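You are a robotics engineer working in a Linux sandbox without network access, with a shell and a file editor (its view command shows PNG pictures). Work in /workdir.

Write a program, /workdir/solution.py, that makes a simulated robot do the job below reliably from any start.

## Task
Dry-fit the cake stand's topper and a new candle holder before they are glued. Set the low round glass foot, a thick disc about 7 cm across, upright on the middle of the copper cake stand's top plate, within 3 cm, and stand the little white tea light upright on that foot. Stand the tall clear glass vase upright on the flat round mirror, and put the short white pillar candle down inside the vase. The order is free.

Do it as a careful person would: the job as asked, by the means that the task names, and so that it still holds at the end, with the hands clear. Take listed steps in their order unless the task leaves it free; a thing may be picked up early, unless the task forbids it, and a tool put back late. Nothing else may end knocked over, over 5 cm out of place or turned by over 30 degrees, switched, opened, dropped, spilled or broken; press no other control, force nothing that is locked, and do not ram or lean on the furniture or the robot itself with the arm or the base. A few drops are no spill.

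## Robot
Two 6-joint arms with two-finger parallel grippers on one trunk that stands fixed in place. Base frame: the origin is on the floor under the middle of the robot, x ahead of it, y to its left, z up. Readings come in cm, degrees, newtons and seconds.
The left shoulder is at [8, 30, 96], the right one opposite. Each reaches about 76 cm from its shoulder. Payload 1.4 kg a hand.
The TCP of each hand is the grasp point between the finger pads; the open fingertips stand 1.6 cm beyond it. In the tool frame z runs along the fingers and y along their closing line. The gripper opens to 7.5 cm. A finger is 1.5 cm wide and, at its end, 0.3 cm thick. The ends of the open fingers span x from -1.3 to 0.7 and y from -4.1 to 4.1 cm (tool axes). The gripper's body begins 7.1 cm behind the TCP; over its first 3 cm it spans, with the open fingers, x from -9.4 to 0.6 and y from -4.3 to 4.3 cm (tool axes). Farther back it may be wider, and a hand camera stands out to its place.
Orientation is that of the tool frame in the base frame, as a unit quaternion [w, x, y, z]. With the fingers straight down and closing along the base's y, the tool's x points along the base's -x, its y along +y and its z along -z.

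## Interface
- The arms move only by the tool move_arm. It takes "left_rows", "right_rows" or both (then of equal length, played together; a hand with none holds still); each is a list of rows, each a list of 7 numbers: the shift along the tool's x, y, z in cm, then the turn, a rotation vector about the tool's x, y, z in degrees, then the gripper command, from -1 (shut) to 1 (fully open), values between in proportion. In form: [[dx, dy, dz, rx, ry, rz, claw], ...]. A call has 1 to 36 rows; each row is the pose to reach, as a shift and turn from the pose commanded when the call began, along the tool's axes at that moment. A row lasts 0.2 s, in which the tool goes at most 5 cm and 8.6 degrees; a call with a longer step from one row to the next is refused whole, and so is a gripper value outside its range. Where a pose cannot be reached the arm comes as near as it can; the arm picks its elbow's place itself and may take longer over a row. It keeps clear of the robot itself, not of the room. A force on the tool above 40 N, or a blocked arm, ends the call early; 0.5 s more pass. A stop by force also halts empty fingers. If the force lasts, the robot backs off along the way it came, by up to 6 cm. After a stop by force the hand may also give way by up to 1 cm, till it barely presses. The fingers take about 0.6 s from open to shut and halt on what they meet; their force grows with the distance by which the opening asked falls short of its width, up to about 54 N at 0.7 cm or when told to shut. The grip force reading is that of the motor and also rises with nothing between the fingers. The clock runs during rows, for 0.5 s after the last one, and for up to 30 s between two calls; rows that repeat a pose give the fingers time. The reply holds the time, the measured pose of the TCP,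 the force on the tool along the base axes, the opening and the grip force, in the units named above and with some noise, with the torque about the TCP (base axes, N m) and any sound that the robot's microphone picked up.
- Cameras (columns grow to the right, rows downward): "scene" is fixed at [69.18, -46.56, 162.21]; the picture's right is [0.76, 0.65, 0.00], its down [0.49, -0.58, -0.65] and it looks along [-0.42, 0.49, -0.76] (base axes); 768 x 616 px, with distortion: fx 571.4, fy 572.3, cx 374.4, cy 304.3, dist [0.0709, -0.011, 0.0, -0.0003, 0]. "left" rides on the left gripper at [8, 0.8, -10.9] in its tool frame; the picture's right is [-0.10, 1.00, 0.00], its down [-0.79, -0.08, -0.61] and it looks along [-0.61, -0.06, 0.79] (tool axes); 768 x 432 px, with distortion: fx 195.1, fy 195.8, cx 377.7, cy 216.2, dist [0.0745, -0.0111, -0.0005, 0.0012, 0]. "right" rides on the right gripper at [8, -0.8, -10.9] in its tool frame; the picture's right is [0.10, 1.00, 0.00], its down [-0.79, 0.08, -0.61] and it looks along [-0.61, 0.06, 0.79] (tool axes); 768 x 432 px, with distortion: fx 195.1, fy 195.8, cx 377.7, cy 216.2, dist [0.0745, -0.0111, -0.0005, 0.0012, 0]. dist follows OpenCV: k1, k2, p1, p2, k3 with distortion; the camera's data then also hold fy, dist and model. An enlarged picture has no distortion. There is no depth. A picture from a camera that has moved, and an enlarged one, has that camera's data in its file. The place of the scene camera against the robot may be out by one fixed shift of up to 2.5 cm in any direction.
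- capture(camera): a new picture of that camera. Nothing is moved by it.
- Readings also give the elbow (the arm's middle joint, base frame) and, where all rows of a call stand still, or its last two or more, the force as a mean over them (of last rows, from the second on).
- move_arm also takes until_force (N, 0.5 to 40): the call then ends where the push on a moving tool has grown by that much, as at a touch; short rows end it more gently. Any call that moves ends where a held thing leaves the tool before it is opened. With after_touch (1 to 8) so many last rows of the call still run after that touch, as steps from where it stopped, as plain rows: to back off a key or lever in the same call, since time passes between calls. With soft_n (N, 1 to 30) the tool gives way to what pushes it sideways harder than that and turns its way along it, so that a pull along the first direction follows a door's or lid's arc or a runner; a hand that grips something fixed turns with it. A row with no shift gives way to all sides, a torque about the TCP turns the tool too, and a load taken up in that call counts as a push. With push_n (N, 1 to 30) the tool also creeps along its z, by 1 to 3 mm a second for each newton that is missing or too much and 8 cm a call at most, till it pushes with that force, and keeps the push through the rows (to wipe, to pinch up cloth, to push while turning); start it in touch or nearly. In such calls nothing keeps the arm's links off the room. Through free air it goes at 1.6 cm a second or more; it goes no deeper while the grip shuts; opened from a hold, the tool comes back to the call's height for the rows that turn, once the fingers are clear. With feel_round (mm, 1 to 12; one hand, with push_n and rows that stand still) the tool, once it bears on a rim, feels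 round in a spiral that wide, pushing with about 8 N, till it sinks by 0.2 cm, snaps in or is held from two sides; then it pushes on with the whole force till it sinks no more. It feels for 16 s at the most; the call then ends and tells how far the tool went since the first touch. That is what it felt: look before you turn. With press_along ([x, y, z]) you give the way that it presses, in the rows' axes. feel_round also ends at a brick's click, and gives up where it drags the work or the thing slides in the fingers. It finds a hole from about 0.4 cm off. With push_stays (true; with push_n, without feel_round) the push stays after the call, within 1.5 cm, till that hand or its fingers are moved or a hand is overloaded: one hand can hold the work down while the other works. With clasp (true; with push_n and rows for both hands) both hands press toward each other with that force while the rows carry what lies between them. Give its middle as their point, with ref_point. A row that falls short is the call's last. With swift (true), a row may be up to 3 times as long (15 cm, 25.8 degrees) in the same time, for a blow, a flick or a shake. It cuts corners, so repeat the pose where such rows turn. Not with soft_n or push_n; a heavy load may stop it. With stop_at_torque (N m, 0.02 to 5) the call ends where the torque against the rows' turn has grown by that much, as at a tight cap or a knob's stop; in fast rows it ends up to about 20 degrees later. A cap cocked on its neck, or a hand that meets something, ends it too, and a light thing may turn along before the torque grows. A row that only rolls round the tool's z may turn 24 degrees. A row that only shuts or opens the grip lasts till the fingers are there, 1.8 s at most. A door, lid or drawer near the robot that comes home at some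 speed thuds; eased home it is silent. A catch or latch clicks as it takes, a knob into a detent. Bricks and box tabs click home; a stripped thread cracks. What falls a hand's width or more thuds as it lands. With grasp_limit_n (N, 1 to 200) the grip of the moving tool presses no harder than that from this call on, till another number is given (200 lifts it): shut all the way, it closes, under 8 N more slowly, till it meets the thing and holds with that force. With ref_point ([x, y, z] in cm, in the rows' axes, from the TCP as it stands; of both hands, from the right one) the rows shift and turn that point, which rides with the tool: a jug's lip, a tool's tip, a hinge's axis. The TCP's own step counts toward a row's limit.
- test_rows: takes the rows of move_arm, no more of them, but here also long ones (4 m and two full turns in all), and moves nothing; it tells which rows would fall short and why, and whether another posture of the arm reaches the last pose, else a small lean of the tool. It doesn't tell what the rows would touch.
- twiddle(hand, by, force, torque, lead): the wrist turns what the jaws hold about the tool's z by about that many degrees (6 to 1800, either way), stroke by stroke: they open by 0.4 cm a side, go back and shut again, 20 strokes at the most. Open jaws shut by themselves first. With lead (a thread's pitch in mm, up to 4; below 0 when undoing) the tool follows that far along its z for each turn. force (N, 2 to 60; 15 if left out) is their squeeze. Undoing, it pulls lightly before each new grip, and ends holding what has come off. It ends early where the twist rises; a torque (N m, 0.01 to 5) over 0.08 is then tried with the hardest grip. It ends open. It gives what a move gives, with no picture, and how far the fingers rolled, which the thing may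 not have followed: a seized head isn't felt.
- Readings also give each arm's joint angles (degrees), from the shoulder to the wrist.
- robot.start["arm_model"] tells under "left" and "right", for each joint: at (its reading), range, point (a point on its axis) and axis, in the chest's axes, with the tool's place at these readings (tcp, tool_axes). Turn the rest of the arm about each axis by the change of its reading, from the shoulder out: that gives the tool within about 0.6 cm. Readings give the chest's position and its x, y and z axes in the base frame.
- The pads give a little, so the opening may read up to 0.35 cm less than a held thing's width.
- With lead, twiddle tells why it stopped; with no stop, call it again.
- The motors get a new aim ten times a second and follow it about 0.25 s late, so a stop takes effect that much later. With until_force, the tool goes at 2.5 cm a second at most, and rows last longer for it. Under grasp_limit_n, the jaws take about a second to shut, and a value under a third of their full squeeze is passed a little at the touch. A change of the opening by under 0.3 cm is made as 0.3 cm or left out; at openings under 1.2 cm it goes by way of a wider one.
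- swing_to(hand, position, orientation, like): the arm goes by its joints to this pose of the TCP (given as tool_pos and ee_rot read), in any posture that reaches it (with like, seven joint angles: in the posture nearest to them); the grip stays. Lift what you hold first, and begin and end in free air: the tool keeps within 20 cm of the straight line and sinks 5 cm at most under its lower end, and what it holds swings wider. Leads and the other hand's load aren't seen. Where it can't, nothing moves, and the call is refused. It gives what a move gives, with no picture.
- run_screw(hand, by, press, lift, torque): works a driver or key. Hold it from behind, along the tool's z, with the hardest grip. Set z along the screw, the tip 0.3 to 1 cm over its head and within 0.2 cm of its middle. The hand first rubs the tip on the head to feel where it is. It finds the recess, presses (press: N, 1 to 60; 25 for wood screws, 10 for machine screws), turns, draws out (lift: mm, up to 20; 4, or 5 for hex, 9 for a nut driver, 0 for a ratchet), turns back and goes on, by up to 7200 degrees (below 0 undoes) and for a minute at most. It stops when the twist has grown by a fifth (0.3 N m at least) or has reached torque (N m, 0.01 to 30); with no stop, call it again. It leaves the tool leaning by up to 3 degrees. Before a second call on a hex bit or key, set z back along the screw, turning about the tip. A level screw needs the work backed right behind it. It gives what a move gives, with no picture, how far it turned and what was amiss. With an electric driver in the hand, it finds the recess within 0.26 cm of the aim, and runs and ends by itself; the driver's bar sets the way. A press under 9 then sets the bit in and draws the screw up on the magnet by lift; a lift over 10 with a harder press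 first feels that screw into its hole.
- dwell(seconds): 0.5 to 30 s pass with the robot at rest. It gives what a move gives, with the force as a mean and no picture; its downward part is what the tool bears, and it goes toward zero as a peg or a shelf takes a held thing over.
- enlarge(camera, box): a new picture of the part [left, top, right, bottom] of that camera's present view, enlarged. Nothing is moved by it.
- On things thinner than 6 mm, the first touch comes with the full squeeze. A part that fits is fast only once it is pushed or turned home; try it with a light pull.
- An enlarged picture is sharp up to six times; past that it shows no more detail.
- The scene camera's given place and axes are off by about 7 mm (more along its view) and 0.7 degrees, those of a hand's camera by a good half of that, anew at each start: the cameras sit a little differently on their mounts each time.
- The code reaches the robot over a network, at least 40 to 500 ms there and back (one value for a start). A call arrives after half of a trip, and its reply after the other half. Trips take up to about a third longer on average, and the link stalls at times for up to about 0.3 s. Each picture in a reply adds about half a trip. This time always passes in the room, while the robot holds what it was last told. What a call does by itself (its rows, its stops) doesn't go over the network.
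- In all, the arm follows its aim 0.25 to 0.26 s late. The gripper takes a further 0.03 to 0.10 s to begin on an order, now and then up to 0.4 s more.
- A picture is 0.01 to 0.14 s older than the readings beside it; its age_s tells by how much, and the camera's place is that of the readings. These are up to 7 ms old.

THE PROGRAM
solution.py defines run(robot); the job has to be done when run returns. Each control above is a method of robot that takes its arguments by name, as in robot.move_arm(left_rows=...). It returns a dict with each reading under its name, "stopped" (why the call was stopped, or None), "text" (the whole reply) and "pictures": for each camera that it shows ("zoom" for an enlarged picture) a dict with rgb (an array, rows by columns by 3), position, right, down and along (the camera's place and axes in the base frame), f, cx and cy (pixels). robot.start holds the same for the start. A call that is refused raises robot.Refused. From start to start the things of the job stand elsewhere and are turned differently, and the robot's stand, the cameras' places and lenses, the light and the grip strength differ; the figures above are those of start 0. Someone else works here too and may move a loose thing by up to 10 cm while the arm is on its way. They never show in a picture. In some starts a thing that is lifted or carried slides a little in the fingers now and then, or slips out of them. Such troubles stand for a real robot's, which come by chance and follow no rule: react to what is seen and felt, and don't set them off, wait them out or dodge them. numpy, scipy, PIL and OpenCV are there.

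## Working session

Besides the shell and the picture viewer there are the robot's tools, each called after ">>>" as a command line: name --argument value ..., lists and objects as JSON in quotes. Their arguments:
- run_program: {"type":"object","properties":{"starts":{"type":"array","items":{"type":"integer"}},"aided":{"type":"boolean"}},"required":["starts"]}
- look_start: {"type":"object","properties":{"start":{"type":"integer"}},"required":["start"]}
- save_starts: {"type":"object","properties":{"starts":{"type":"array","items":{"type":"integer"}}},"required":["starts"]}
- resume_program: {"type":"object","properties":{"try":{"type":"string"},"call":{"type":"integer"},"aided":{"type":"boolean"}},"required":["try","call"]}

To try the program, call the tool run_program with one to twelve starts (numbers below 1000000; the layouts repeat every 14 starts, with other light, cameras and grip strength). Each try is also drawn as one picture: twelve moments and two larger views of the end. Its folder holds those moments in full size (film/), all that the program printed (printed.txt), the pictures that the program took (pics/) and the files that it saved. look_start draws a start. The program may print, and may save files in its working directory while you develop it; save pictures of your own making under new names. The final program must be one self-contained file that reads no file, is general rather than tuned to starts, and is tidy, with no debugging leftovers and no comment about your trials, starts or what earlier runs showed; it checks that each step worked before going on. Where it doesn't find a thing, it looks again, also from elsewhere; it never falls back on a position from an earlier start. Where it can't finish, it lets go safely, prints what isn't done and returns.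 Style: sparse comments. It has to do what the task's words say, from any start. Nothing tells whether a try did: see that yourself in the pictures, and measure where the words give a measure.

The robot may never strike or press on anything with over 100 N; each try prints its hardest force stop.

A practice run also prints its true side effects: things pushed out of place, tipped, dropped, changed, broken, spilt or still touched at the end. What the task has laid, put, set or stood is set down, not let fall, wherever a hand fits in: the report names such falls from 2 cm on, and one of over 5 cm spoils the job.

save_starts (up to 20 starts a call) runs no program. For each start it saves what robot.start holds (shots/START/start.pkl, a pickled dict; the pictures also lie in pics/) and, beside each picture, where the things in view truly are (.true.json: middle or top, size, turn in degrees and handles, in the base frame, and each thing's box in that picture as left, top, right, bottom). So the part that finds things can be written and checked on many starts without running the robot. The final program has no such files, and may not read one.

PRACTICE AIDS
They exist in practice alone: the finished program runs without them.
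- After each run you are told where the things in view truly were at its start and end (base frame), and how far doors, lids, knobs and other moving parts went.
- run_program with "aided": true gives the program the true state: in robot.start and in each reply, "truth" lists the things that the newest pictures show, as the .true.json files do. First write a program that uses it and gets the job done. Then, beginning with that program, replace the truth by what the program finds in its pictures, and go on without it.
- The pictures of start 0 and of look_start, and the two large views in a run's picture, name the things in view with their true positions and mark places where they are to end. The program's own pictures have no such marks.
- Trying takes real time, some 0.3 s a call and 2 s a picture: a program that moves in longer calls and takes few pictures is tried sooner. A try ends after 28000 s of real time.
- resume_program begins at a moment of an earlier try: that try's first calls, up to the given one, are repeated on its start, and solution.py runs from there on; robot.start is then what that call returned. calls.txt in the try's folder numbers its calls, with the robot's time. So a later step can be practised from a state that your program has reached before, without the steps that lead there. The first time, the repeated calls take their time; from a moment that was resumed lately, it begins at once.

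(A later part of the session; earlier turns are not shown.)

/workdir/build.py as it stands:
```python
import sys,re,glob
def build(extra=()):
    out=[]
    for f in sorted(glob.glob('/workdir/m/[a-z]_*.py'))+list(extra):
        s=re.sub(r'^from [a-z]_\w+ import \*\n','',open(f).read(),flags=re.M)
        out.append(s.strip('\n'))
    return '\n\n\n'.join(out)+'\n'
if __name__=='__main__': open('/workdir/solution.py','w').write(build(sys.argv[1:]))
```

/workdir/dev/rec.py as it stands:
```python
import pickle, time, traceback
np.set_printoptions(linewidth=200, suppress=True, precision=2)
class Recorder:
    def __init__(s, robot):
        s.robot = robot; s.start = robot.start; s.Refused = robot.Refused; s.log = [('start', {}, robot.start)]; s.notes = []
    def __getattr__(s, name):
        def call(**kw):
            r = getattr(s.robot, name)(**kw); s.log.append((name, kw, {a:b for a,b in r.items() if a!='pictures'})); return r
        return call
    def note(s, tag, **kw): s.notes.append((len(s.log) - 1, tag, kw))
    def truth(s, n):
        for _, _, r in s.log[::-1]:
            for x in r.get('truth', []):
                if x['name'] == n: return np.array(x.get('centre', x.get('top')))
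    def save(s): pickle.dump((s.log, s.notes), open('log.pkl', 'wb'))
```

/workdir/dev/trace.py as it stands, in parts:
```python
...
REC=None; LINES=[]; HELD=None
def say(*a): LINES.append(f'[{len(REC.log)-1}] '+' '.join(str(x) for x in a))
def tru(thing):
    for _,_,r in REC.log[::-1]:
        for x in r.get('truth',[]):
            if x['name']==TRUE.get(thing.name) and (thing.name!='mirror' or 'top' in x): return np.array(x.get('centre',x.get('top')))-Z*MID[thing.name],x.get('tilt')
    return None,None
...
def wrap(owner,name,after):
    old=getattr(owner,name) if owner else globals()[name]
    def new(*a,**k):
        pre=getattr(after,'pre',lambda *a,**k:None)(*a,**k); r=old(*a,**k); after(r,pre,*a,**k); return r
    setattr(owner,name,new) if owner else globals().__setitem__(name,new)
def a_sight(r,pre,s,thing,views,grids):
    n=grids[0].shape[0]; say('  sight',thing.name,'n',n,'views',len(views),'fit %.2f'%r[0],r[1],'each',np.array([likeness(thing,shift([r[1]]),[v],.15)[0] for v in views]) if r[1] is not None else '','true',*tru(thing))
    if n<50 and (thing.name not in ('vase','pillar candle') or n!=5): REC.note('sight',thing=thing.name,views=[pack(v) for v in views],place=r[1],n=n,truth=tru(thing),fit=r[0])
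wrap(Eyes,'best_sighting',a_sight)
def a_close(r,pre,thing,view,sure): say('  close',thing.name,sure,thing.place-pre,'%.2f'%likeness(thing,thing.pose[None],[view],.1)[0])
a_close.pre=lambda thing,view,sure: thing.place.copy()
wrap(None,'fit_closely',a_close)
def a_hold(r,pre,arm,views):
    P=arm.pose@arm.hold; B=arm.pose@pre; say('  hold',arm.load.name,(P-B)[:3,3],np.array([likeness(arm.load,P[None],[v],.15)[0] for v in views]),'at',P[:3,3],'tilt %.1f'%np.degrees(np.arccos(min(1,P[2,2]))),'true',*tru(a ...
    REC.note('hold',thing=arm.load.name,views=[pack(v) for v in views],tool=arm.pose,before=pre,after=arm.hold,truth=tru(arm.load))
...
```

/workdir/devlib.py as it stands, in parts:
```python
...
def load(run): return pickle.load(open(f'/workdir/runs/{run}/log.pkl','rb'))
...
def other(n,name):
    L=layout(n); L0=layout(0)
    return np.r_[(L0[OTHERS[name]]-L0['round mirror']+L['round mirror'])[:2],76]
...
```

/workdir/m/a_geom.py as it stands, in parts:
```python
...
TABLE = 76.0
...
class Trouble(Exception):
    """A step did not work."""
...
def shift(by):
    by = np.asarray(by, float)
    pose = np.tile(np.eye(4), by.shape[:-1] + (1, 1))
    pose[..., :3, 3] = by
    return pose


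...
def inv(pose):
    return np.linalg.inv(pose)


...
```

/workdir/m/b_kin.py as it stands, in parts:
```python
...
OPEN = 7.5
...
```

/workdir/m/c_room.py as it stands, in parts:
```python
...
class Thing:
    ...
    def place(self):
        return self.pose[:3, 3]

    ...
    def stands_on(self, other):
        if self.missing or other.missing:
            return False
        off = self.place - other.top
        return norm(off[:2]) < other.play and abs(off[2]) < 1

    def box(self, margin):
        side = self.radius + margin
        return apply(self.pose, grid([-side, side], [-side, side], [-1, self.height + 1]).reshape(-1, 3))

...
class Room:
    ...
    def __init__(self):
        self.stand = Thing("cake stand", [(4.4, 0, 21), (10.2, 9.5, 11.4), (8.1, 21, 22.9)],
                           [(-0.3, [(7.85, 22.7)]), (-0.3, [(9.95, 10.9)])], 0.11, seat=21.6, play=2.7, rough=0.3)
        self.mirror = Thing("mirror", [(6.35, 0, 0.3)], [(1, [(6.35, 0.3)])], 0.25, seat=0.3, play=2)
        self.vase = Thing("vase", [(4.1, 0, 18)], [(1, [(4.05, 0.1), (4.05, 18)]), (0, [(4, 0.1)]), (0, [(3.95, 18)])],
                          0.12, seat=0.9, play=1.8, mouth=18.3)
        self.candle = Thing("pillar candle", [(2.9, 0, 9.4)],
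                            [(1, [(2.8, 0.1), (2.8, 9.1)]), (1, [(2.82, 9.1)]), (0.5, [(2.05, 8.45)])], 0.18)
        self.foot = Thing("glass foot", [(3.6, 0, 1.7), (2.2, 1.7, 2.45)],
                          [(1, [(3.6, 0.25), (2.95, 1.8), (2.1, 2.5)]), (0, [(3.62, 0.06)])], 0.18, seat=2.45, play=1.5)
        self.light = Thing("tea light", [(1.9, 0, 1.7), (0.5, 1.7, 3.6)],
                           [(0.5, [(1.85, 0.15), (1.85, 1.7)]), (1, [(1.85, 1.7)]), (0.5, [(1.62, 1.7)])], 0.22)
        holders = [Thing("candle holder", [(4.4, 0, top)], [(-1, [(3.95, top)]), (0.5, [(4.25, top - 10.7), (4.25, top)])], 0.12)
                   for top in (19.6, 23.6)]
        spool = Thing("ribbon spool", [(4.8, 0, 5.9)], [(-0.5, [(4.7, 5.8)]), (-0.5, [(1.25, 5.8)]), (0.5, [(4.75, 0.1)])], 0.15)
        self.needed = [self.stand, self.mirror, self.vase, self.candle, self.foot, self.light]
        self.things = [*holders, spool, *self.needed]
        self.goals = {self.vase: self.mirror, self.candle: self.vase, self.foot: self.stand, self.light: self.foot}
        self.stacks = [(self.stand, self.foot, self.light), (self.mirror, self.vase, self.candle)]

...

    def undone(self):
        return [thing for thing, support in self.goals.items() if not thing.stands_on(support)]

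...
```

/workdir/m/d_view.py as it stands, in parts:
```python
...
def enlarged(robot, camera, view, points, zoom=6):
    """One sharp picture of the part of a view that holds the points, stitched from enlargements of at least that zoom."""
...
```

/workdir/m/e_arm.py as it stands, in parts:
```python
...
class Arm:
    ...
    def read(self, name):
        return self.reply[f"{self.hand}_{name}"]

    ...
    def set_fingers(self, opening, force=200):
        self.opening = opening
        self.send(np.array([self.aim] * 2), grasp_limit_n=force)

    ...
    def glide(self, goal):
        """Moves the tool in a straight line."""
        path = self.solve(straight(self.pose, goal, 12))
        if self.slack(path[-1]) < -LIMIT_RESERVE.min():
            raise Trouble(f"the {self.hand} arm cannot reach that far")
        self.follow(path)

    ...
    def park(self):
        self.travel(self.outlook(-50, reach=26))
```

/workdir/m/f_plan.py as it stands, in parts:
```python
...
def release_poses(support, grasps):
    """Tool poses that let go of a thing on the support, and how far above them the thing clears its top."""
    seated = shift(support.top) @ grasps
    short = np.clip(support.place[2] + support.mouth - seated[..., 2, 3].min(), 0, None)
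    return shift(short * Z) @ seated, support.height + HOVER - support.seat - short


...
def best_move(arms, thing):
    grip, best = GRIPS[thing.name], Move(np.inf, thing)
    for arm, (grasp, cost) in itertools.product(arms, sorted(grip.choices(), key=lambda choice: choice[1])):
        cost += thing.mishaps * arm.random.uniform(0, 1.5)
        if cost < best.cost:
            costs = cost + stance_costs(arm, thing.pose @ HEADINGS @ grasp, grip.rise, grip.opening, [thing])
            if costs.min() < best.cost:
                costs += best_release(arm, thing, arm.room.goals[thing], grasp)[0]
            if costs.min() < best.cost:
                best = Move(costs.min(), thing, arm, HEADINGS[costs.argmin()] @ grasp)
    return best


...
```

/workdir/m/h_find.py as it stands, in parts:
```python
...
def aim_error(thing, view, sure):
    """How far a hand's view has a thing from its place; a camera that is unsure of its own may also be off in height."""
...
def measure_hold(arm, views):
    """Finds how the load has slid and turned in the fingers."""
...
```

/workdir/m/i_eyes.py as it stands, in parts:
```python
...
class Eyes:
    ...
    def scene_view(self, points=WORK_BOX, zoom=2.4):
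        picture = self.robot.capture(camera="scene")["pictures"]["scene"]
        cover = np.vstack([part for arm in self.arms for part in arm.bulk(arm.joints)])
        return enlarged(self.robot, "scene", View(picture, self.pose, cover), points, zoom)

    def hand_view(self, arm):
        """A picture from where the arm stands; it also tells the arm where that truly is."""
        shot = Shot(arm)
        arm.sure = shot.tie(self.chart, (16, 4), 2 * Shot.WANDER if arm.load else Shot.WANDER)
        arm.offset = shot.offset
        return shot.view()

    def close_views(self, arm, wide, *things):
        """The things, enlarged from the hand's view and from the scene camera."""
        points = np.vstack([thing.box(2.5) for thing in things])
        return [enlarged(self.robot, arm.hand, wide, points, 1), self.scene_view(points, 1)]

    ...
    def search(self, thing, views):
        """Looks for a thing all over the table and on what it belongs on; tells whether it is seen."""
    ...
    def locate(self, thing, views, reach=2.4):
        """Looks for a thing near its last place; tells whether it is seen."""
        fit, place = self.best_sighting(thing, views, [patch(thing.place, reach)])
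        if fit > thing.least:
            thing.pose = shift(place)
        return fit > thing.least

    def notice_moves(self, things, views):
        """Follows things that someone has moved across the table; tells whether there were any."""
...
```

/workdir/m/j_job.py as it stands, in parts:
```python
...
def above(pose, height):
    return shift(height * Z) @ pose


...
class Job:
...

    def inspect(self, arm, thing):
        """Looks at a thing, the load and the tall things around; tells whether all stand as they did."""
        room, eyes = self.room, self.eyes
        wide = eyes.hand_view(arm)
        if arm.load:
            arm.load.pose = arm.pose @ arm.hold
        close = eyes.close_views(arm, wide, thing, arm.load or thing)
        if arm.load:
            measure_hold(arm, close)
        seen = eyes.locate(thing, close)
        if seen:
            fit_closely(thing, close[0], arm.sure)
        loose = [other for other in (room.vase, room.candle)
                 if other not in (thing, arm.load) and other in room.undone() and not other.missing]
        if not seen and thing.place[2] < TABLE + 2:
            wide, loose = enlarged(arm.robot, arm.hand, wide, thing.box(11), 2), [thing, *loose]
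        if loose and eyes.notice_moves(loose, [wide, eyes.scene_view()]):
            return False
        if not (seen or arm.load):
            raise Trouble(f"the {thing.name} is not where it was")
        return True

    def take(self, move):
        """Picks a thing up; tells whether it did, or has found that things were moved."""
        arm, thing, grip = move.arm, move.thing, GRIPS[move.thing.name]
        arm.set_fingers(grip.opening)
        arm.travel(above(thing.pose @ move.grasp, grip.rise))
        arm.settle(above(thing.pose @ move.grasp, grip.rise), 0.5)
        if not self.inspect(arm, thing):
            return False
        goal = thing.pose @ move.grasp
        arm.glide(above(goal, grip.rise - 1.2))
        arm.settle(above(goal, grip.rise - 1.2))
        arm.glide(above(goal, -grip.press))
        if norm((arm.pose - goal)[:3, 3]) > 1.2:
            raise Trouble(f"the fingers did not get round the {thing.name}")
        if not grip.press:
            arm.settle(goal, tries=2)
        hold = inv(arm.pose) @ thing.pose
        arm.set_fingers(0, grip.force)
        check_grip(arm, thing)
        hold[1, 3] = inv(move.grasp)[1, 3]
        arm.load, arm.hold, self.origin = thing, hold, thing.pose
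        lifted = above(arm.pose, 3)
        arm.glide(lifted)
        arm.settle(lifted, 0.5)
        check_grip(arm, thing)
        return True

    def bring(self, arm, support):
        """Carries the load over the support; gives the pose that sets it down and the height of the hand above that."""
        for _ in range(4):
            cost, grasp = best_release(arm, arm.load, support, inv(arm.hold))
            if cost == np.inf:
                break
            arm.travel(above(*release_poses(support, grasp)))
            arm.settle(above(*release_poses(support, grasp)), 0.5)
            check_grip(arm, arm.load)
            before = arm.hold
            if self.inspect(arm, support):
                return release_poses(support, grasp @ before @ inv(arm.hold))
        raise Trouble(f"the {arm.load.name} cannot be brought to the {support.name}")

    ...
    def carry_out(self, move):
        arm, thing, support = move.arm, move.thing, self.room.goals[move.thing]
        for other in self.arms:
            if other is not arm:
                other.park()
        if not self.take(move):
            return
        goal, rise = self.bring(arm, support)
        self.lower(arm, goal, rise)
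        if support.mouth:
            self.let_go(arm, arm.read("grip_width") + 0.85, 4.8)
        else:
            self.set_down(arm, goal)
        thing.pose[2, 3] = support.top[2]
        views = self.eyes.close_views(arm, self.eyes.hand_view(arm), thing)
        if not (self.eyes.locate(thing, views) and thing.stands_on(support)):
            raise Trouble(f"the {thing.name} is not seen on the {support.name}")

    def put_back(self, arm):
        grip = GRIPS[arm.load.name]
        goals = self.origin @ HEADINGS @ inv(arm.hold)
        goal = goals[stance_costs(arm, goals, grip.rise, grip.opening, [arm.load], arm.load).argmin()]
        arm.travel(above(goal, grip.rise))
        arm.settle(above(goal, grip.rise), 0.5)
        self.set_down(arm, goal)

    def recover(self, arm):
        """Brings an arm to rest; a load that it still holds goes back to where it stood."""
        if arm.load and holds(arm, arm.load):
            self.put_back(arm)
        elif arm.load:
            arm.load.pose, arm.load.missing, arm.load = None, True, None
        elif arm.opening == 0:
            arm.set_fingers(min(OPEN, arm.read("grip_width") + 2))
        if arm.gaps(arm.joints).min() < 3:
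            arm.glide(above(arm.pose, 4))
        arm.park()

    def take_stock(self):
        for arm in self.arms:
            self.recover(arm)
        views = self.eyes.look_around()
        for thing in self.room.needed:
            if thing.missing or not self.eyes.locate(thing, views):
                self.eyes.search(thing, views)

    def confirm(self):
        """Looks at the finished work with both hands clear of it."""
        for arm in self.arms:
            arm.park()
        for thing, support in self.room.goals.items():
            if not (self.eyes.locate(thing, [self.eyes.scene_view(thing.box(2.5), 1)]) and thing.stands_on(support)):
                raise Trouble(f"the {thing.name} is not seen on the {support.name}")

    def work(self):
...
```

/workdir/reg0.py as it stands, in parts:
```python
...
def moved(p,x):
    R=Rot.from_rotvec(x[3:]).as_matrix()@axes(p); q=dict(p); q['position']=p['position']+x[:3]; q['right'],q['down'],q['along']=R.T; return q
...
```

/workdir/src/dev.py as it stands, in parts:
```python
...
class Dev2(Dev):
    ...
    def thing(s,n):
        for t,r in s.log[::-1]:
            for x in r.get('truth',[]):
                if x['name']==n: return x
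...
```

```bash
cd /workdir && python3 - <<'E'
s=open('m/c_room.py').read()
s=s.replace("0.11, seat=21.6","0.13, seat=21.6").replace("0.25, seat=0.3","0.33, seat=0.3").replace("0.12, seat=0.9,","0.17, seat=0.9,")
s=s.replace("(2.05, 8.45)])], 0.18)","(2.05, 8.45)])], 0.21)").replace("0.18, seat=2.45","0.21, seat=2.45").replace("(1.62, 1.7)])], 0.22)","(1.62, 1.7)])], 0.27)")
s=s.replace("(4.25, top)])], 0.12)","(4.25, top)])], 0.15)").replace("(4.75, 0.1)])], 0.15)","(4.75, 0.1)])], 0.18)")
s=s.replace('''    def undone(self):''','''    def beneath(self, thing):
        """What a thing may touch where it stands."""
        return [self.mirror, *([self.stand] if thing.place[2] > TABLE + 20 else [])]

    def undone(self):''')
open('m/c_room.py','w').write(s)
s=open('m/f_plan.py').read()
s=s.replace("grip.rise, grip.opening, [thing])","grip.rise, grip.opening,\n                                        [thing, *arm.room.beneath(thing)])")
open('m/f_plan.py','w').write(s)
s=open('m/j_job.py').read()
a=s.index("    def inspect("); b=s.index("    def take(")
s=s[:a]+'''    def inspect(self, arm, thing):
        """Looks at a thing, the load and the tall things around; gives a shift of the aim, or None if any was moved."""
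        room, eyes = self.room, self.eyes
        wide = eyes.hand_view(arm)
        if arm.load:
            arm.load.pose = arm.pose @ arm.hold
        close = eyes.close_views(arm, wide, thing, arm.load or thing)
        if arm.load:
            measure_hold(arm, close)
        seen = eyes.locate(thing, close)
        loose = [other for other in (room.vase, room.candle)
                 if other not in (thing, arm.load) and other in room.undone() and not other.missing]
        if not seen and thing.place[2] < TABLE + 2:
            wide, loose = enlarged(arm.robot, arm.hand, wide, thing.box(11), 2), [thing, *loose]
        if loose and eyes.notice_moves(loose, [wide, eyes.scene_view()]):
            return None
        if not (seen or arm.load):
            raise Trouble(f"the {thing.name} is not where it was")
        return shift(aim_error(thing, close[0], arm.sure))

'''+s[b:]
s=s.replace("""        if not self.inspect(arm, thing):
            return False
        goal = thing.pose @ move.grasp
""","""        nudge = self.inspect(arm, thing)
        if nudge is None:
            return False
        goal = nudge @ thing.pose @ move.grasp
""")
s=s.replace("hold = inv(arm.pose) @ thing.pose","hold = inv(arm.pose) @ nudge @ thing.pose")
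s=s.replace("""            if self.inspect(arm, support):
                return release_poses(support, grasp @ before @ inv(arm.hold))
""","""            nudge = self.inspect(arm, support)
            if nudge is not None:
                goal, rise = release_poses(support, grasp @ before @ inv(arm.hold))
                return nudge @ goal, rise
""")
s=s.replace("""            if thing.missing or not self.eyes.locate(thing, views):
                self.eyes.search(thing, views)
""","""            if (thing.missing or not self.eyes.locate(thing, views)) and not self.eyes.search(thing, views):
                thing.missing = not (thing is self.room.foot and thing.stands_on(self.room.stand))
""")
s=s.replace("""        for thing, support in self.room.goals.items():
            if not (self.eyes.locate(thing, [self.eyes.scene_view(thing.box(2.5), 1)]) and thing.stands_on(support)):
                raise Trouble(f"the {thing.name} is not seen on the {support.name}")
""","""        for thing in (self.room.vase, self.room.candle, self.room.light):
            self.check_placed(thing, [self.eyes.scene_view(thing.box(2.5), 1)])
""")
s=s.replace("""        views = self.eyes.close_views(arm, self.eyes.hand_view(arm), thing)
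        if not (""","""        self.check_placed(thing, self.eyes.close_views(arm, self.eyes.hand_view(arm), thing))

    def check_placed(self, thing, views):
        support = self.room.goals[thing]
        if not (""")
s=s.replace("""            arm.glide(above(arm.pose, 4))
        arm.park()
""","""            arm.glide(above(arm.pose, 4))
        arm.park()
        arm.set_fingers(OPEN)
""")
open('m/j_job.py','w').write(s)
s=open('dev/trace.py').read()
a=s.index("def a_close"); b=s.index("def a_hold")
s=s[:a]+'''def a_close(r,pre,thing,view,sure): say('  aim',thing.name,sure,r)
wrap(None,'aim_error',a_close)
def a_letgo(r,pre,s,arm,*o): say('  LETGO',pre)
def p_letgo(s,arm,*o):
    t=arm.load; su=s.room.goals[t]; a,tilt=tru(t); b=tru(su)[0]
    return None if a is None or b is None else f'{t.name} off {a-b-su.seat*Z} tilt {tilt}'
a_letgo.pre=p_letgo
wrap(Job,'let_go',a_letgo)
'''+s[b:]
s=s.replace("if n<50 and (thing.name not in ('vase','pillar candle') or n!=5): REC.note","if n<50 and n!=15: REC.note")
open('dev/trace.py','w').write(s)
E
python3 build.py dev/rec.py dev/trace.py
```

```text
(no output)
```

>>> run_program --starts '[5,6,7,8,9,10,12,13]' --aided true

```text
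start 5: the program ran to its end; ended at 293 s after 250 calls; force stops 0; side effects: none; picture: runs/024_start5/film.png
truly, at the start (base frame, cm): glass foot middle [58.6, 10.4, 77.2], turned 44.0 degrees; cake stand's top plate top [41.9, 16.8, 97.6], turned -45.0 degrees; tea light middle [34.9, -7.8, 77.8], turned -156.0 degrees; glass foot's top top [58.6, 10.4, 78.5], turned 44.0 degrees; glass vase middle [59.4, -23.5, 85.0], turned 35.0 degrees; round mirror top [46.0, -10.6, 76.3], turned -45.0 degrees; short pillar candle middle [61.8, 0.3, 80.7], turned 42.0 degrees; cake stand middle [41.9, 16.6, 87.5], turned -45.0 degrees; loaded glue stick middle [50.2, 32.2, 77.6], slid to 0.0 (shut 0.0, open 9.6); round mirror middle [46.0, -10.6, 76.1], turned -45.0 degrees; glue gun middle [58.7, 35.7, 77.3], turned -9.0 degrees; glue gun trigger middle [56.8, 35.2, 77.3], turned to -0.0 degrees (shut 0.0, open 17.0); bead trim middle [45.4, 3.5, 77.2]; wire stand middle [62.9, 32.2, 77.4], turned to -0.0 degrees (shut 0.0, open 75.0); short candle holder middle [68.0, 24.4, 85.8], turned -25.0 degrees; tall candle holder middle [68.6, 33.4, 87.8], turned -5.0 degrees
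truly, at the end (base frame, cm): glass foot middle [41.8, 17.0, 98.9], turned -8.0 degrees; cake stand's top plate top [41.9, 16.8, 97.6], turned -45.0 degrees; tea light middle [41.5, 17.3, 101.9], turned -125.0 degrees; glass foot's top top [41.8, 17.0, 100.1], turned -8.0 degrees; glass vase middle [45.0, -10.9, 85.3], turned 59.0 degrees; round mirror top [46.0, -10.6, 76.3], turned -45.0 degrees; short pillar candle middle [44.9, -11.5, 81.9], turned -2.0 degrees; cake stand middle [42.0, 16.6, 87.5], turned -45.0 degrees; loaded glue stick middle [50.2, 32.2, 77.6], slid to 0.0 (shut 0.0, open 9.6)
truly, parts that move: loaded glue stick slides from 0 (shut) to 96 (open) mm: 0 at the start, 0 to 0 on the way, 0 at the end; glue gun trigger turns from 0 (shut) to 17 (open) degrees: -0 at the start, -0 to -0 on the way, -0 at the end; wire stand turns from 0 (shut) to 75 (open) degrees: -0 at the start, -0 to -0 on the way, -0 at the end; glue gun switch slides from 0 (shut) to 6 (open) mm: 6 at the start, 6 to 6 on the way, 6 at the end

start 6: the program ran to its end; ended at 488 s after 327 calls; force stops 0; side effects: none; picture: runs/024_start6/film.png
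truly, at the start (base frame, cm): glass foot middle [50.3, 9.1, 77.2], turned -112.0 degrees; cake stand's top plate top [38.5, 20.4, 97.6], turned -47.0 degrees; tea light middle [31.8, -3.5, 77.8], turned -45.0 degrees; glass foot's top top [50.3, 9.1, 78.5], turned -112.0 degrees; glass vase middle [50.9, -27.0, 85.0], turned 173.0 degrees; round mirror top [42.4, -7.1, 76.3], turned -45.0 degrees; short pillar candle middle [63.7, 12.4, 80.7], turned -153.0 degrees; cake stand middle [38.5, 20.2, 87.5], turned -47.0 degrees; loaded glue stick middle [46.7, 35.7, 77.6], slid to 0.0 (shut 0.0, open 9.6); glue gun middle [55.2, 39.2, 77.3], turned -9.0 degrees; glue gun trigger middle [53.2, 38.8, 77.3], turned to -0.0 degrees (shut 0.0, open 17.0); wire stand middle [59.3, 35.8, 77.4], turned to -0.0 degrees (shut 0.0, open 75.0); short candle holder middle [64.5, 27.9, 85.8], turned -25.0 degrees; bead trim middle [41.9, 7.0, 77.2]; tall candle holder middle [65.1, 36.9, 87.8], turned -5.0 degrees; round mirror middle [42.4, -7.1, 76.1], turned -45.0 degrees
truly, at the end (base frame, cm): glass foot middle [38.6, 20.5, 98.9], turned 91.0 degrees; cake stand's top plate top [38.5, 20.4, 97.6], turned -47.0 degrees; tea light middle [38.6, 20.1, 101.9], turned -12.0 degrees; glass foot's top top [38.6, 20.5, 100.1], turned 91.0 degrees; glass vase middle [42.4, -7.2, 85.3], turned -160.0 degrees; short pillar candle middle [42.1, -7.2, 81.9], turned 150.0 degrees; cake stand middle [38.5, 20.2, 87.5], turned -47.0 degrees; glue gun middle [55.2, 39.2, 77.3], turned -9.0 degrees; glue gun trigger middle [53.2, 38.8, 77.3], turned to -0.0 degrees (shut 0.0, open 17.0)
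truly, parts that move: loaded glue stick slides from 0 (shut) to 96 (open) mm: 0 at the start, 0 to 0 on the way, 0 at the end; glue gun trigger turns from 0 (shut) to 17 (open) degrees: -0 at the start, -0 to -0 on the way, -0 at the end; wire stand turns from 0 (shut) to 75 (open) degrees: -0 at the start, -0 to -0 on the way, -0 at the end; glue gun switch slides from 0 (shut) to 6 (open) mm: 6 at the start, 6 to 6 on the way, 6 at the end
the left arm was stopped

start 7: the program ran to its end; ended at 452 s after 392 calls; force stops 0; side effects: none; picture: runs/024_start7/film.png
truly, at the start (base frame, cm): glass foot middle [63.4, 19.2, 77.2], turned 71.0 degrees; cake stand's top plate top [45.4, 27.4, 97.6], turned -45.0 degrees; tea light middle [32.7, -1.6, 77.8], turned 7.0 degrees; glass foot's top top [63.4, 19.2, 78.5], turned 71.0 degrees; glass vase middle [52.9, -18.8, 85.0], turned 28.0 degrees; round mirror top [49.5, 0.0, 76.3], turned -45.0 degrees; short pillar candle middle [69.9, 0.4, 80.7], turned -138.0 degrees; cake stand middle [45.5, 27.2, 87.5], turned -45.0 degrees; loaded glue stick middle [53.8, 42.8, 77.6], slid to 0.0 (shut 0.0, open 9.6); glue gun middle [62.3, 46.3, 77.3], turned -9.0 degrees; glue gun trigger middle [60.3, 45.8, 77.3], turned to -0.0 degrees (shut 0.0, open 17.0); wire stand middle [66.4, 42.8, 77.4], turned to -0.0 degrees (shut 0.0, open 75.0); bead trim middle [48.9, 14.1, 77.2]; round mirror middle [49.5, 0.0, 76.1], turned -45.0 degrees; tall candle holder middle [72.1, 44.0, 87.8], turned -5.0 degrees; short candle holder middle [71.5, 35.0, 85.8], turned -25.0 degrees
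truly, at the end (base frame, cm): glass foot middle [45.6, 27.4, 98.9], turned 31.0 degrees; cake stand's top plate top [45.4, 27.4, 97.6], turned -45.0 degrees; tea light middle [45.8, 27.8, 101.9], turned 57.0 degrees; glass foot's top top [45.6, 27.4, 100.1], turned 31.0 degrees; glass vase middle [49.2, -0.7, 85.3], turned 51.0 degrees; round mirror top [49.5, 0.0, 76.3], turned -45.0 degrees; short pillar candle middle [49.1, -0.7, 81.9], turned -132.0 degrees; cake stand middle [45.5, 27.2, 87.5], turned -45.0 degrees; loaded glue stick middle [53.8, 42.8, 77.6], slid to 0.0 (shut 0.0, open 9.6)
truly, parts that move: loaded glue stick slides from 0 (shut) to 96 (open) mm: 0 at the start, 0 to 0 on the way, 0 at the end; glue gun trigger turns from 0 (shut) to 17 (open) degrees: -0 at the start, -0 to -0 on the way, -0 at the end; wire stand turns from 0 (shut) to 75 (open) degrees: -0 at the start, -0 to -0 on the way, -0 at the end; glue gun switch slides from 0 (shut) to 6 (open) mm: 6 at the start, 6 to 6 on the way, 6 at the end
the fingers did not get round the pillar candle
the left arm was stopped
stuck
not done: the tea light is not seen on the glass foot

start 8: the program ran to its end; ended at 269 s after 183 calls; force stops 0; side effects: none; picture: runs/024_start8/film.png
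truly, at the start (base frame, cm): glass foot middle [59.9, 12.1, 77.2], turned 42.0 degrees; cake stand's top plate top [41.9, 16.8, 97.6], turned -45.0 degrees; tea light middle [32.4, -6.6, 77.8], turned 97.0 degrees; glass foot's top top [59.9, 12.1, 78.5], turned 42.0 degrees; glass vase middle [62.6, -26.2, 85.0], turned -97.0 degrees; round mirror top [46.0, -10.6, 76.3], turned -45.0 degrees; short pillar candle middle [62.2, -1.4, 80.7], turned -45.0 degrees; cake stand middle [41.9, 16.6, 87.5], turned -45.0 degrees; loaded glue stick middle [50.2, 32.2, 77.6], slid to 0.0 (shut 0.0, open 9.6); round mirror middle [46.0, -10.6, 76.1], turned -45.0 degrees; glue gun middle [58.7, 35.7, 77.3], turned -9.0 degrees; glue gun trigger middle [56.8, 35.2, 77.3], turned to -0.0 degrees (shut 0.0, open 17.0); bead trim middle [45.4, 3.5, 77.2]; wire stand middle [62.9, 32.2, 77.4], turned to -0.0 degrees (shut 0.0, open 75.0); short candle holder middle [68.0, 24.4, 85.8], turned -25.0 degrees; tall candle holder middle [68.6, 33.4, 87.8], turned -5.0 degrees
truly, at the end (base frame, cm): glass foot middle [60.1, 19.4, 77.2], turned 42.0 degrees; cake stand's top plate top [41.9, 16.8, 97.6], turned -45.0 degrees; tea light middle [32.4, -6.6, 77.8], turned 97.0 degrees; glass foot's top top [60.1, 19.4, 78.5], turned 42.0 degrees; glass vase middle [46.1, -10.4, 85.3], turned -70.0 degrees; short pillar candle middle [46.4, -10.1, 81.9], turned -82.0 degrees; cake stand middle [42.0, 16.6, 87.5], turned -45.0 degrees; loaded glue stick middle [50.2, 32.2, 77.6], slid to 0.0 (shut 0.0, open 9.6)
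truly, parts that move: loaded glue stick slides from 0 (shut) to 96 (open) mm: 0 at the start, 0 to 0 on the way, 0 at the end; glue gun trigger turns from 0 (shut) to 17 (open) degrees: -0 at the start, -0 to -0 on the way, -0 at the end; wire stand turns from 0 (shut) to 75 (open) degrees: -0 at the start, -0 to -0 on the way, -0 at the end; glue gun switch slides from 0 (shut) to 6 (open) mm: 6 at the start, 6 to 6 on the way, 6 at the end
stuck
not done: the glass foot is not seen on the cake stand
not done: the tea light is not seen on the glass foot

start 9: the program crashed; ended at 110 s after 92 calls; force stops 0; side effects: none; picture: runs/024_start9/film.png
truly, at the start (base frame, cm): glass foot middle [53.5, 11.9, 77.2], turned -52.0 degrees; cake stand's top plate top [35.4, 17.0, 97.6], turned -54.0 degrees; tea light middle [32.3, -3.9, 77.8], turned -157.0 degrees; glass foot's top top [53.5, 11.9, 78.5], turned -52.0 degrees; glass vase middle [52.5, -30.5, 85.0], turned -160.0 degrees; round mirror top [38.9, -10.6, 76.3], turned -45.0 degrees; short pillar candle middle [50.6, 2.0, 80.7], turned 41.0 degrees; loaded glue stick middle [43.2, 32.2, 77.6], slid to 0.0 (shut 0.0, open 9.6); glue gun switch middle [46.7, 33.8, 79.0], slid to 0.6 (shut 0.0, open 0.6); cake stand middle [35.4, 16.8, 87.5], turned -54.0 degrees; glue gun middle [51.6, 35.7, 77.3], turned -9.0 degrees; glue gun trigger middle [49.7, 35.2, 77.3], turned to -0.0 degrees (shut 0.0, open 17.0); wire stand middle [55.8, 32.2, 77.4], turned to -0.0 degrees (shut 0.0, open 75.0); tall candle holder middle [61.5, 33.4, 87.8], turned -5.0 degrees; short candle holder middle [60.9, 24.4, 85.8], turned -25.0 degrees; round mirror middle [38.9, -10.6, 76.1], turned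 -45.0 degrees
truly, at the end (base frame, cm): glass foot middle [53.5, 11.9, 77.2], turned -52.0 degrees; cake stand's top plate top [35.4, 17.0, 97.6], turned -54.0 degrees; tea light middle [32.3, -3.9, 77.8], turned -157.0 degrees; glass foot's top top [53.5, 11.9, 78.5], turned -52.0 degrees; glass vase middle [52.5, -30.5, 85.0], turned -160.0 degrees; round mirror top [38.9, -10.6, 76.3], turned -45.0 degrees; short pillar candle middle [50.6, 2.0, 80.7], turned 41.0 degrees
truly, parts that move: loaded glue stick slides from 0 (shut) to 96 (open) mm: 0 at the start, 0 to 0 on the way, 0 at the end; glue gun switch slides from 0 (shut) to 6 (open) mm: 6 at the start, 6 to 6 on the way, 6 at the end; glue gun trigger turns from 0 (shut) to 17 (open) degrees: -0 at the start, -0 to -0 on the way, -0 at the end; wire stand turns from 0 (shut) to 75 (open) degrees: -0 at the start, -0 to -0 on the way, -0 at the end
Traceback (most recent call last):
  File "solution.py", line 1268, in run
    try: _run(REC)
         ~~~~^^^^^
  File "solution.py", line 1190, in run
    Job(robot).work()
    ~~~~~~~~~~~~~~~^^
  File "solution.py", line 1177, in work
    self.carry_out(move)
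    ~~~~~~~~~~~~~~^^^^^^
  File "solution.py", line 1108, in carry_out
    if not self.take(move):
           ~~~~~~~~~^^^^^^
  File "solution.py", line 1040, in take
    nudge = self.inspect(arm, thing)
  File "solution.py", line 1023, in inspect
    seen = eyes.locate(thing, close)
  File "solution.py", line 973, in locate
    fit, place = self.best_sighting(thing, views, [patch(thing.place, reach)])
                 ~~~~~~~~~~~~~~~~~~^^^^^^^^^^^^^^^^^^^^^^^^^^^^^^^^^^^^^^^^^^^
  File "solution.py", line 1225, in new
    pre=getattr(after,'pre',lambda *a,**k:None)(*a,**k); r=old(*a,**k); after(r,pre,*a,**k); return r
                                                                        ~~~~~^^^^^^^^^^^^^^
  File "solution.py", line 1229, in a_sight
    if n<50 and n!=15: REC.note('sight',thing=thing.name,views=[pack(v) for v in views],place=r[1],n=n,truth=tru(thing),fit=r[0])
                                                                ~~~~^^^
  File "solution.py", line 1220, in pack
    if not hasattr(v,'packed'): v.packed=(cv2.imencode('.jpg',v.rgb,[1,95])[1],v.focal,v.centre,v.dist,None if v.filled is None else cv2.imencode('.png',(v.filled>0).astype(np.uint8))[1],v.pose,v.cover)
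                                                                                                                                                         ^^^^^^^^^^^^^^^^^^^
AttributeError: 'bool' object has no attribute 'astype'

start 10: the program ran to its end; ended at 289 s after 242 calls; force stops 0; side effects: none; picture: runs/024_start10/film.png
truly, at the start (base frame, cm): glass foot middle [63.6, 11.3, 77.2], turned -30.0 degrees; cake stand's top plate top [38.3, 20.3, 97.6], turned -45.0 degrees; tea light middle [31.9, -4.3, 77.8], turned -87.0 degrees; glass foot's top top [63.6, 11.3, 78.5], turned -30.0 degrees; glass vase middle [54.0, -30.0, 85.0], turned 34.0 degrees; round mirror top [42.4, -7.1, 76.3], turned -45.0 degrees; short pillar candle middle [53.5, 4.9, 80.7], turned -27.0 degrees; cake stand middle [38.4, 20.1, 87.5], turned -45.0 degrees; loaded glue stick middle [46.7, 35.7, 77.6], slid to 0.0 (shut 0.0, open 9.6); glue gun middle [55.2, 39.2, 77.3], turned -9.0 degrees; glue gun trigger middle [53.2, 38.8, 77.3], turned to -0.0 degrees (shut 0.0, open 17.0); wire stand middle [59.3, 35.8, 77.4], turned to -0.0 degrees (shut 0.0, open 75.0); short candle holder middle [64.5, 27.9, 85.8], turned -25.0 degrees; tall candle holder middle [65.1, 36.9, 87.8], turned -5.0 degrees; bead trim middle [41.9, 7.0, 77.2]; round mirror middle [42.4, -7.1, 76.1], turned -45.0 degrees
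truly, at the end (base frame, cm): glass foot middle [38.5, 20.5, 98.9], turned -1.0 degrees; cake stand's top plate top [38.3, 20.3, 97.6], turned -45.0 degrees; tea light middle [38.1, 20.4, 101.9], turned -57.0 degrees; glass foot's top top [38.5, 20.5, 100.1], turned -1.0 degrees; glass vase middle [42.1, -7.1, 85.3], turned 66.0 degrees; round mirror top [42.4, -7.1, 76.3], turned -45.0 degrees; short pillar candle middle [42.1, -7.2, 81.9], turned 1.0 degrees; cake stand middle [38.4, 20.1, 87.5], turned -45.0 degrees; loaded glue stick middle [46.7, 35.7, 77.6], slid to 0.0 (shut 0.0, open 9.6); glue gun switch middle [50.2, 37.4, 79.0], slid to 0.6 (shut 0.0, open 0.6); glue gun middle [55.2, 39.2, 77.3], turned -9.0 degrees
truly, parts that move: loaded glue stick slides from 0 (shut) to 96 (open) mm: 0 at the start, 0 to 0 on the way, 0 at the end; glue gun trigger turns from 0 (shut) to 17 (open) degrees: -0 at the start, -0 to -0 on the way, -0 at the end; wire stand turns from 0 (shut) to 75 (open) degrees: -0 at the start, -0 to -0 on the way, -0 at the end; glue gun switch slides from 0 (shut) to 6 (open) mm: 6 at the start, 6 to 6 on the way, 6 at the end

start 12: the program ran to its end; ended at 346 s after 259 calls; force stops 0; side effects: none; picture: runs/024_start12/film.png
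truly, at the start (base frame, cm): glass foot middle [52.0, 9.6, 77.2], turned -115.0 degrees; cake stand's top plate top [38.3, 20.3, 97.6], turned -45.0 degrees; tea light middle [36.8, 1.5, 77.8], turned -33.0 degrees; glass foot's top top [52.0, 9.6, 78.5], turned -115.0 degrees; glass vase middle [49.8, -26.6, 85.0], turned 61.0 degrees; round mirror top [42.4, -7.1, 76.3], turned -45.0 degrees; short pillar candle middle [58.7, 2.1, 80.7], turned -45.0 degrees; cake stand middle [38.4, 20.1, 87.5], turned -45.0 degrees; loaded glue stick middle [46.7, 35.7, 77.6], slid to 0.0 (shut 0.0, open 9.6); glue gun middle [55.2, 39.2, 77.3], turned -9.0 degrees; glue gun trigger middle [53.2, 38.8, 77.3], turned to -0.0 degrees (shut 0.0, open 17.0); wire stand middle [59.3, 35.8, 77.4], turned to -0.0 degrees (shut 0.0, open 75.0); short candle holder middle [64.5, 27.9, 85.8], turned -25.0 degrees; bead trim middle [41.9, 7.0, 77.2]; tall candle holder middle [65.1, 36.9, 87.8], turned -5.0 degrees; round mirror middle [42.4, -7.1, 76.1], turned -45.0 degrees
truly, at the end (base frame, cm): glass foot middle [38.7, 20.4, 98.9], turned 175.0 degrees; cake stand's top plate top [38.3, 20.3, 97.6], turned -45.0 degrees; tea light middle [38.5, 20.5, 101.9], turned -43.0 degrees; glass foot's top top [38.7, 20.4, 100.1], turned 175.0 degrees; glass vase middle [42.3, -6.7, 85.3], turned 87.0 degrees; short pillar candle middle [42.7, -6.8, 81.9], turned -99.0 degrees; cake stand middle [38.4, 20.1, 87.5], turned -45.0 degrees; loaded glue stick middle [46.7, 35.7, 77.6], slid to 0.0 (shut 0.0, open 9.6); glue gun middle [55.2, 39.2, 77.3], turned -9.0 degrees; glue gun trigger middle [53.2, 38.8, 77.3], turned to -0.0 degrees (shut 0.0, open 17.0)
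truly, parts that move: loaded glue stick slides from 0 (shut) to 96 (open) mm: 0 at the start, 0 to 0 on the way, 0 at the end; glue gun trigger turns from 0 (shut) to 17 (open) degrees: -0 at the start, -0 to -0 on the way, -0 at the end; wire stand turns from 0 (shut) to 75 (open) degrees: -0 at the start, -0 to -0 on the way, -0 at the end; glue gun switch slides from 0 (shut) to 6 (open) mm: 6 at the start, 6 to 6 on the way, 6 at the end

start 13: the program ran to its end; ended at 290 s after 245 calls; force stops 0; side effects: none; picture: runs/024_start13/film.png
truly, at the start (base frame, cm): glass foot middle [58.6, 10.0, 77.2], turned -110.0 degrees; cake stand's top plate top [41.9, 16.8, 97.6], turned -45.0 degrees; tea light middle [38.2, -0.4, 77.8], turned 12.0 degrees; glass foot's top top [58.6, 10.0, 78.5], turned -110.0 degrees; glass vase middle [55.6, -22.7, 85.0], turned -63.0 degrees; round mirror top [46.0, -10.6, 76.3], turned -45.0 degrees; short pillar candle middle [65.5, 2.8, 80.7], turned 45.0 degrees; cake stand middle [41.9, 16.6, 87.5], turned -45.0 degrees; loaded glue stick middle [50.2, 32.2, 77.6], slid to 0.0 (shut 0.0, open 9.6); round mirror middle [46.0, -10.6, 76.1], turned -45.0 degrees; glue gun middle [58.7, 35.7, 77.3], turned -9.0 degrees; glue gun trigger middle [56.8, 35.2, 77.3], turned to -0.0 degrees (shut 0.0, open 17.0); bead trim middle [45.4, 3.5, 77.2]; wire stand middle [62.9, 32.2, 77.4], turned to -0.0 degrees (shut 0.0, open 75.0); short candle holder middle [68.0, 24.4, 85.8], turned -25.0 degrees; tall candle holder middle [68.6, 33.4, 87.8], turned -5.0 degrees
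truly, at the end (base frame, cm): glass foot middle [42.1, 17.1, 98.9], turned -160.0 degrees; cake stand's top plate top [41.9, 16.8, 97.6], turned -45.0 degrees; tea light middle [42.0, 17.3, 101.9], turned 3.0 degrees; glass foot's top top [42.1, 17.1, 100.1], turned -160.0 degrees; glass vase middle [45.9, -10.2, 85.3], turned -47.0 degrees; round mirror top [46.0, -10.6, 76.3], turned -45.0 degrees; short pillar candle middle [46.5, -9.9, 81.9], turned 64.0 degrees; cake stand middle [41.9, 16.6, 87.5], turned -45.0 degrees; loaded glue stick middle [50.2, 32.2, 77.6], slid to 0.0 (shut 0.0, open 9.6); glue gun switch middle [53.8, 33.8, 79.0], slid to 0.6 (shut 0.0, open 0.6)
truly, parts that move: loaded glue stick slides from 0 (shut) to 96 (open) mm: 0 at the start, 0 to 0 on the way, 0 at the end; glue gun trigger turns from 0 (shut) to 17 (open) degrees: -0 at the start, -0 to -0 on the way, -0 at the end; wire stand turns from 0 (shut) to 75 (open) degrees: -0 at the start, -0 to -0 on the way, -0 at the end; glue gun switch slides from 0 (shut) to 6 (open) mm: 6 at the start, 6 to 6 on the way, 6 at the end
```

```bash
cd /workdir && ls && wc -l m/* && cat dev/trace.py && cat tr.sh && ls runs | tail -20
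```

```text
build.py
cache
dev
devlib.py
m
mkcache.py
mont.py
o1
o2
pics
reach.py
reg0.py
runs
shots
solution.py
src
start0
t.py
t2.py
t3.py
t4.py
tab.py
tplan.py
tr.sh
v
   68 m/a_geom.py
   64 m/b_kin.py
  110 m/c_room.py
  145 m/d_view.py
  178 m/e_arm.py
  106 m/f_plan.py
  126 m/g_calib.py
   75 m/h_find.py
  108 m/i_eyes.py
  202 m/j_job.py
 1182 total
TRUE={'cake stand':"cake stand's top plate",'mirror':'round mirror','vase':'glass vase','pillar candle':'short pillar candle','glass foot':'glass foot','tea light':'tea light'}
MID={'cake stand':21.6,'mirror':.3,'vase':9,'pillar candle':4.7,'glass foot':1.22,'tea light':1.8}
REC=None; LINES=[]; HELD=None
def say(*a): LINES.append(f'[{len(REC.log)-1}] '+' '.join(str(x) for x in a))
def tru(thing):
    for _,_,r in REC.log[::-1]:
        for x in r.get('truth',[]):
            if x['name']==TRUE.get(thing.name) and (thing.name!='mirror' or 'top' in x): return np.array(x.get('centre',x.get('top')))-Z*MID[thing.name],x.get('tilt')
    return None,None
def pack(v):
    if not hasattr(v,'packed'): v.packed=(cv2.imencode('.jpg',v.rgb,[1,95])[1],v.focal,v.centre,v.dist,None if v.filled is None else cv2.imencode('.png',(v.filled>0).astype(np.uint8))[1],v.pose,v.cover)
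    return v.packed
def wrap(owner,name,after):
    old=getattr(owner,name) if owner else globals()[name]
    def new(*a,**k):
        pre=getattr(after,'pre',lambda *a,**k:None)(*a,**k); r=old(*a,**k); after(r,pre,*a,**k); return r
    setattr(owner,name,new) if owner else globals().__setitem__(name,new)
def a_sight(r,pre,s,thing,views,grids):
    n=grids[0].shape[0]; say('  sight',thing.name,'n',n,'views',len(views),'fit %.2f'%r[0],r[1],'each',np.array([likeness(thing,shift([r[1]]),[v],.15)[0] for v in views]) if r[1] is not None else '','true',*tru(thing))
    if n<50 and n!=15: REC.note('sight',thing=thing.name,views=[pack(v) for v in views],place=r[1],n=n,truth=tru(thing),fit=r[0])
wrap(Eyes,'best_sighting',a_sight)
def a_close(r,pre,thing,view,sure): say('  aim',thing.name,sure,r)
wrap(None,'aim_error',a_close)
def a_letgo(r,pre,s,arm,*o): say('  LETGO',pre)
def p_letgo(s,arm,*o):
    t=arm.load; su=s.room.goals[t]; a,tilt=tru(t); b=tru(su)[0]
    return None if a is None or b is None else f'{t.name} off {a-b-su.seat*Z} tilt {tilt}'
a_letgo.pre=p_letgo
wrap(Job,'let_go',a_letgo)
def a_hold(r,pre,arm,views):
    P=arm.pose@arm.hold; B=arm.pose@pre; say('  hold',arm.load.name,(P-B)[:3,3],np.array([likeness(arm.load,P[None],[v],.15)[0] for v in views]),'at',P[:3,3],'tilt %.1f'%np.degrees(np.arccos(min(1,P[2,2]))),'true',*tru(arm.load),'w',arm.read('grip_width'))
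    REC.note('hold',thing=arm.load.name,views=[pack(v) for v in views],tool=arm.pose,before=pre,after=arm.hold,truth=tru(arm.load))
a_hold.pre=lambda arm,view: arm.hold.copy()
wrap(None,'measure_hold',a_hold)
def a_move(r,pre,arms,room):
    global HELD; HELD=r and r.thing.name
    if r and r.arm: say('MOVE',r.thing.name,r.arm.hand,'cost %.1f'%r.cost,'pitch %.0f'%np.degrees(-np.arcsin(r.grasp[2,0])),'head %.0f'%np.degrees(np.arctan2(-r.grasp[0,1],r.grasp[1,1])))
    else: say('MOVE none',r and r.thing.name)
wrap(None,'next_move',a_move)
def a_glide(r,pre,arm,goal,*a,**k): say('   glide err',arm.pose[:3,3]-goal[:3,3],'z %.1f'%goal[2,3],'F',arm.read('wrist_force'))
wrap(Arm,'glide',a_glide)
def a_settle(r,pre,arm,goal,*a,**k): say('   settle err',arm.pose[:3,3]-goal[:3,3],'rot %.1f'%np.degrees(norm(untwist(inv(goal)@arm.pose)[3:])))
wrap(Arm,'settle',a_settle)
def a_fing(r,pre,arm,*a,**k): say('   fingers',a,arm.read('grip_width'),arm.read('grip_force'),'moved',arm.pose[:3,3]-pre,'THUD' if 'heard' in arm.reply['text'] else '')
a_fing.pre=lambda arm,*a,**k: arm.pose[:3,3]
wrap(Arm,'set_fingers',a_fing)
def a_route(r,pre,arm,goal): g=arm.gaps(resample(r,np.linspace(0,1,40))).min(-1); say('   route',arm.hand,'gaps %.1f %.1f %.1f'%(g[0],g.min(),g[-1]))
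wrap(Arm,'route',a_route)
def a_tie(r,pre,s,*a): say('   tie',len(s.points),(s.arm.tool(s.read+s.offset)-s.arm.tool(s.read+pre))[:3,3])
a_tie.pre=lambda s,*a: s.offset
wrap(Shot,'tie',a_tie)
_init=Trouble.__init__
def _tr(s,*a): _init(s,*a); say('TROUBLE',*a,'|',REC.log[-1][2].get('stopped'),REC.log[-1][2].get('time'),*[(n,x.get('centre'),x.get('tilt')) for x in REC.log[-1][2].get('truth',[]) for n in TRUE if x['name']==TRUE[n] and n in str(a)+str(HELD)])
Trouble.__init__=_tr
_run=run
def run(robot):
    global REC
    REC=Recorder(robot); t0=time.process_time()
    try: _run(REC)
    finally:
        open('trace.txt','w').write('\n'.join(LINES)+f'\ncpu {time.process_time()-t0:.0f} rss {__import__("resource").getrusage(0).ru_maxrss//1024}\n')
        REC.log=[(n,k,{a:b for a,b in r.items() if a!='pictures' or i==0}) for i,(n,k,r) in enumerate(REC.log)]; REC.save()
#!/bin/bash
# tr.sh run from to
awk -v a=${2:-0} -v b=${3:-9999} '{n=substr($1,2)+0; if(n>=a&&n<=b) print}' /workdir/runs/$1/trace.txt | sed -E 's/ each \[[^]]*\]//; s/ F \[.*//; s/  +/ /g' | grep -v -E "${4:-route|n 5 views}" | cut -c1-165
018_start2
019_start11
019_start2
020_start2
021_start11
022_start0
022_start11
022_start2
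023_start0
023_start1
023_start3
023_start4
024_start10
024_start12
024_start13
024_start5
024_start6
024_start7
024_start8
024_start9
```

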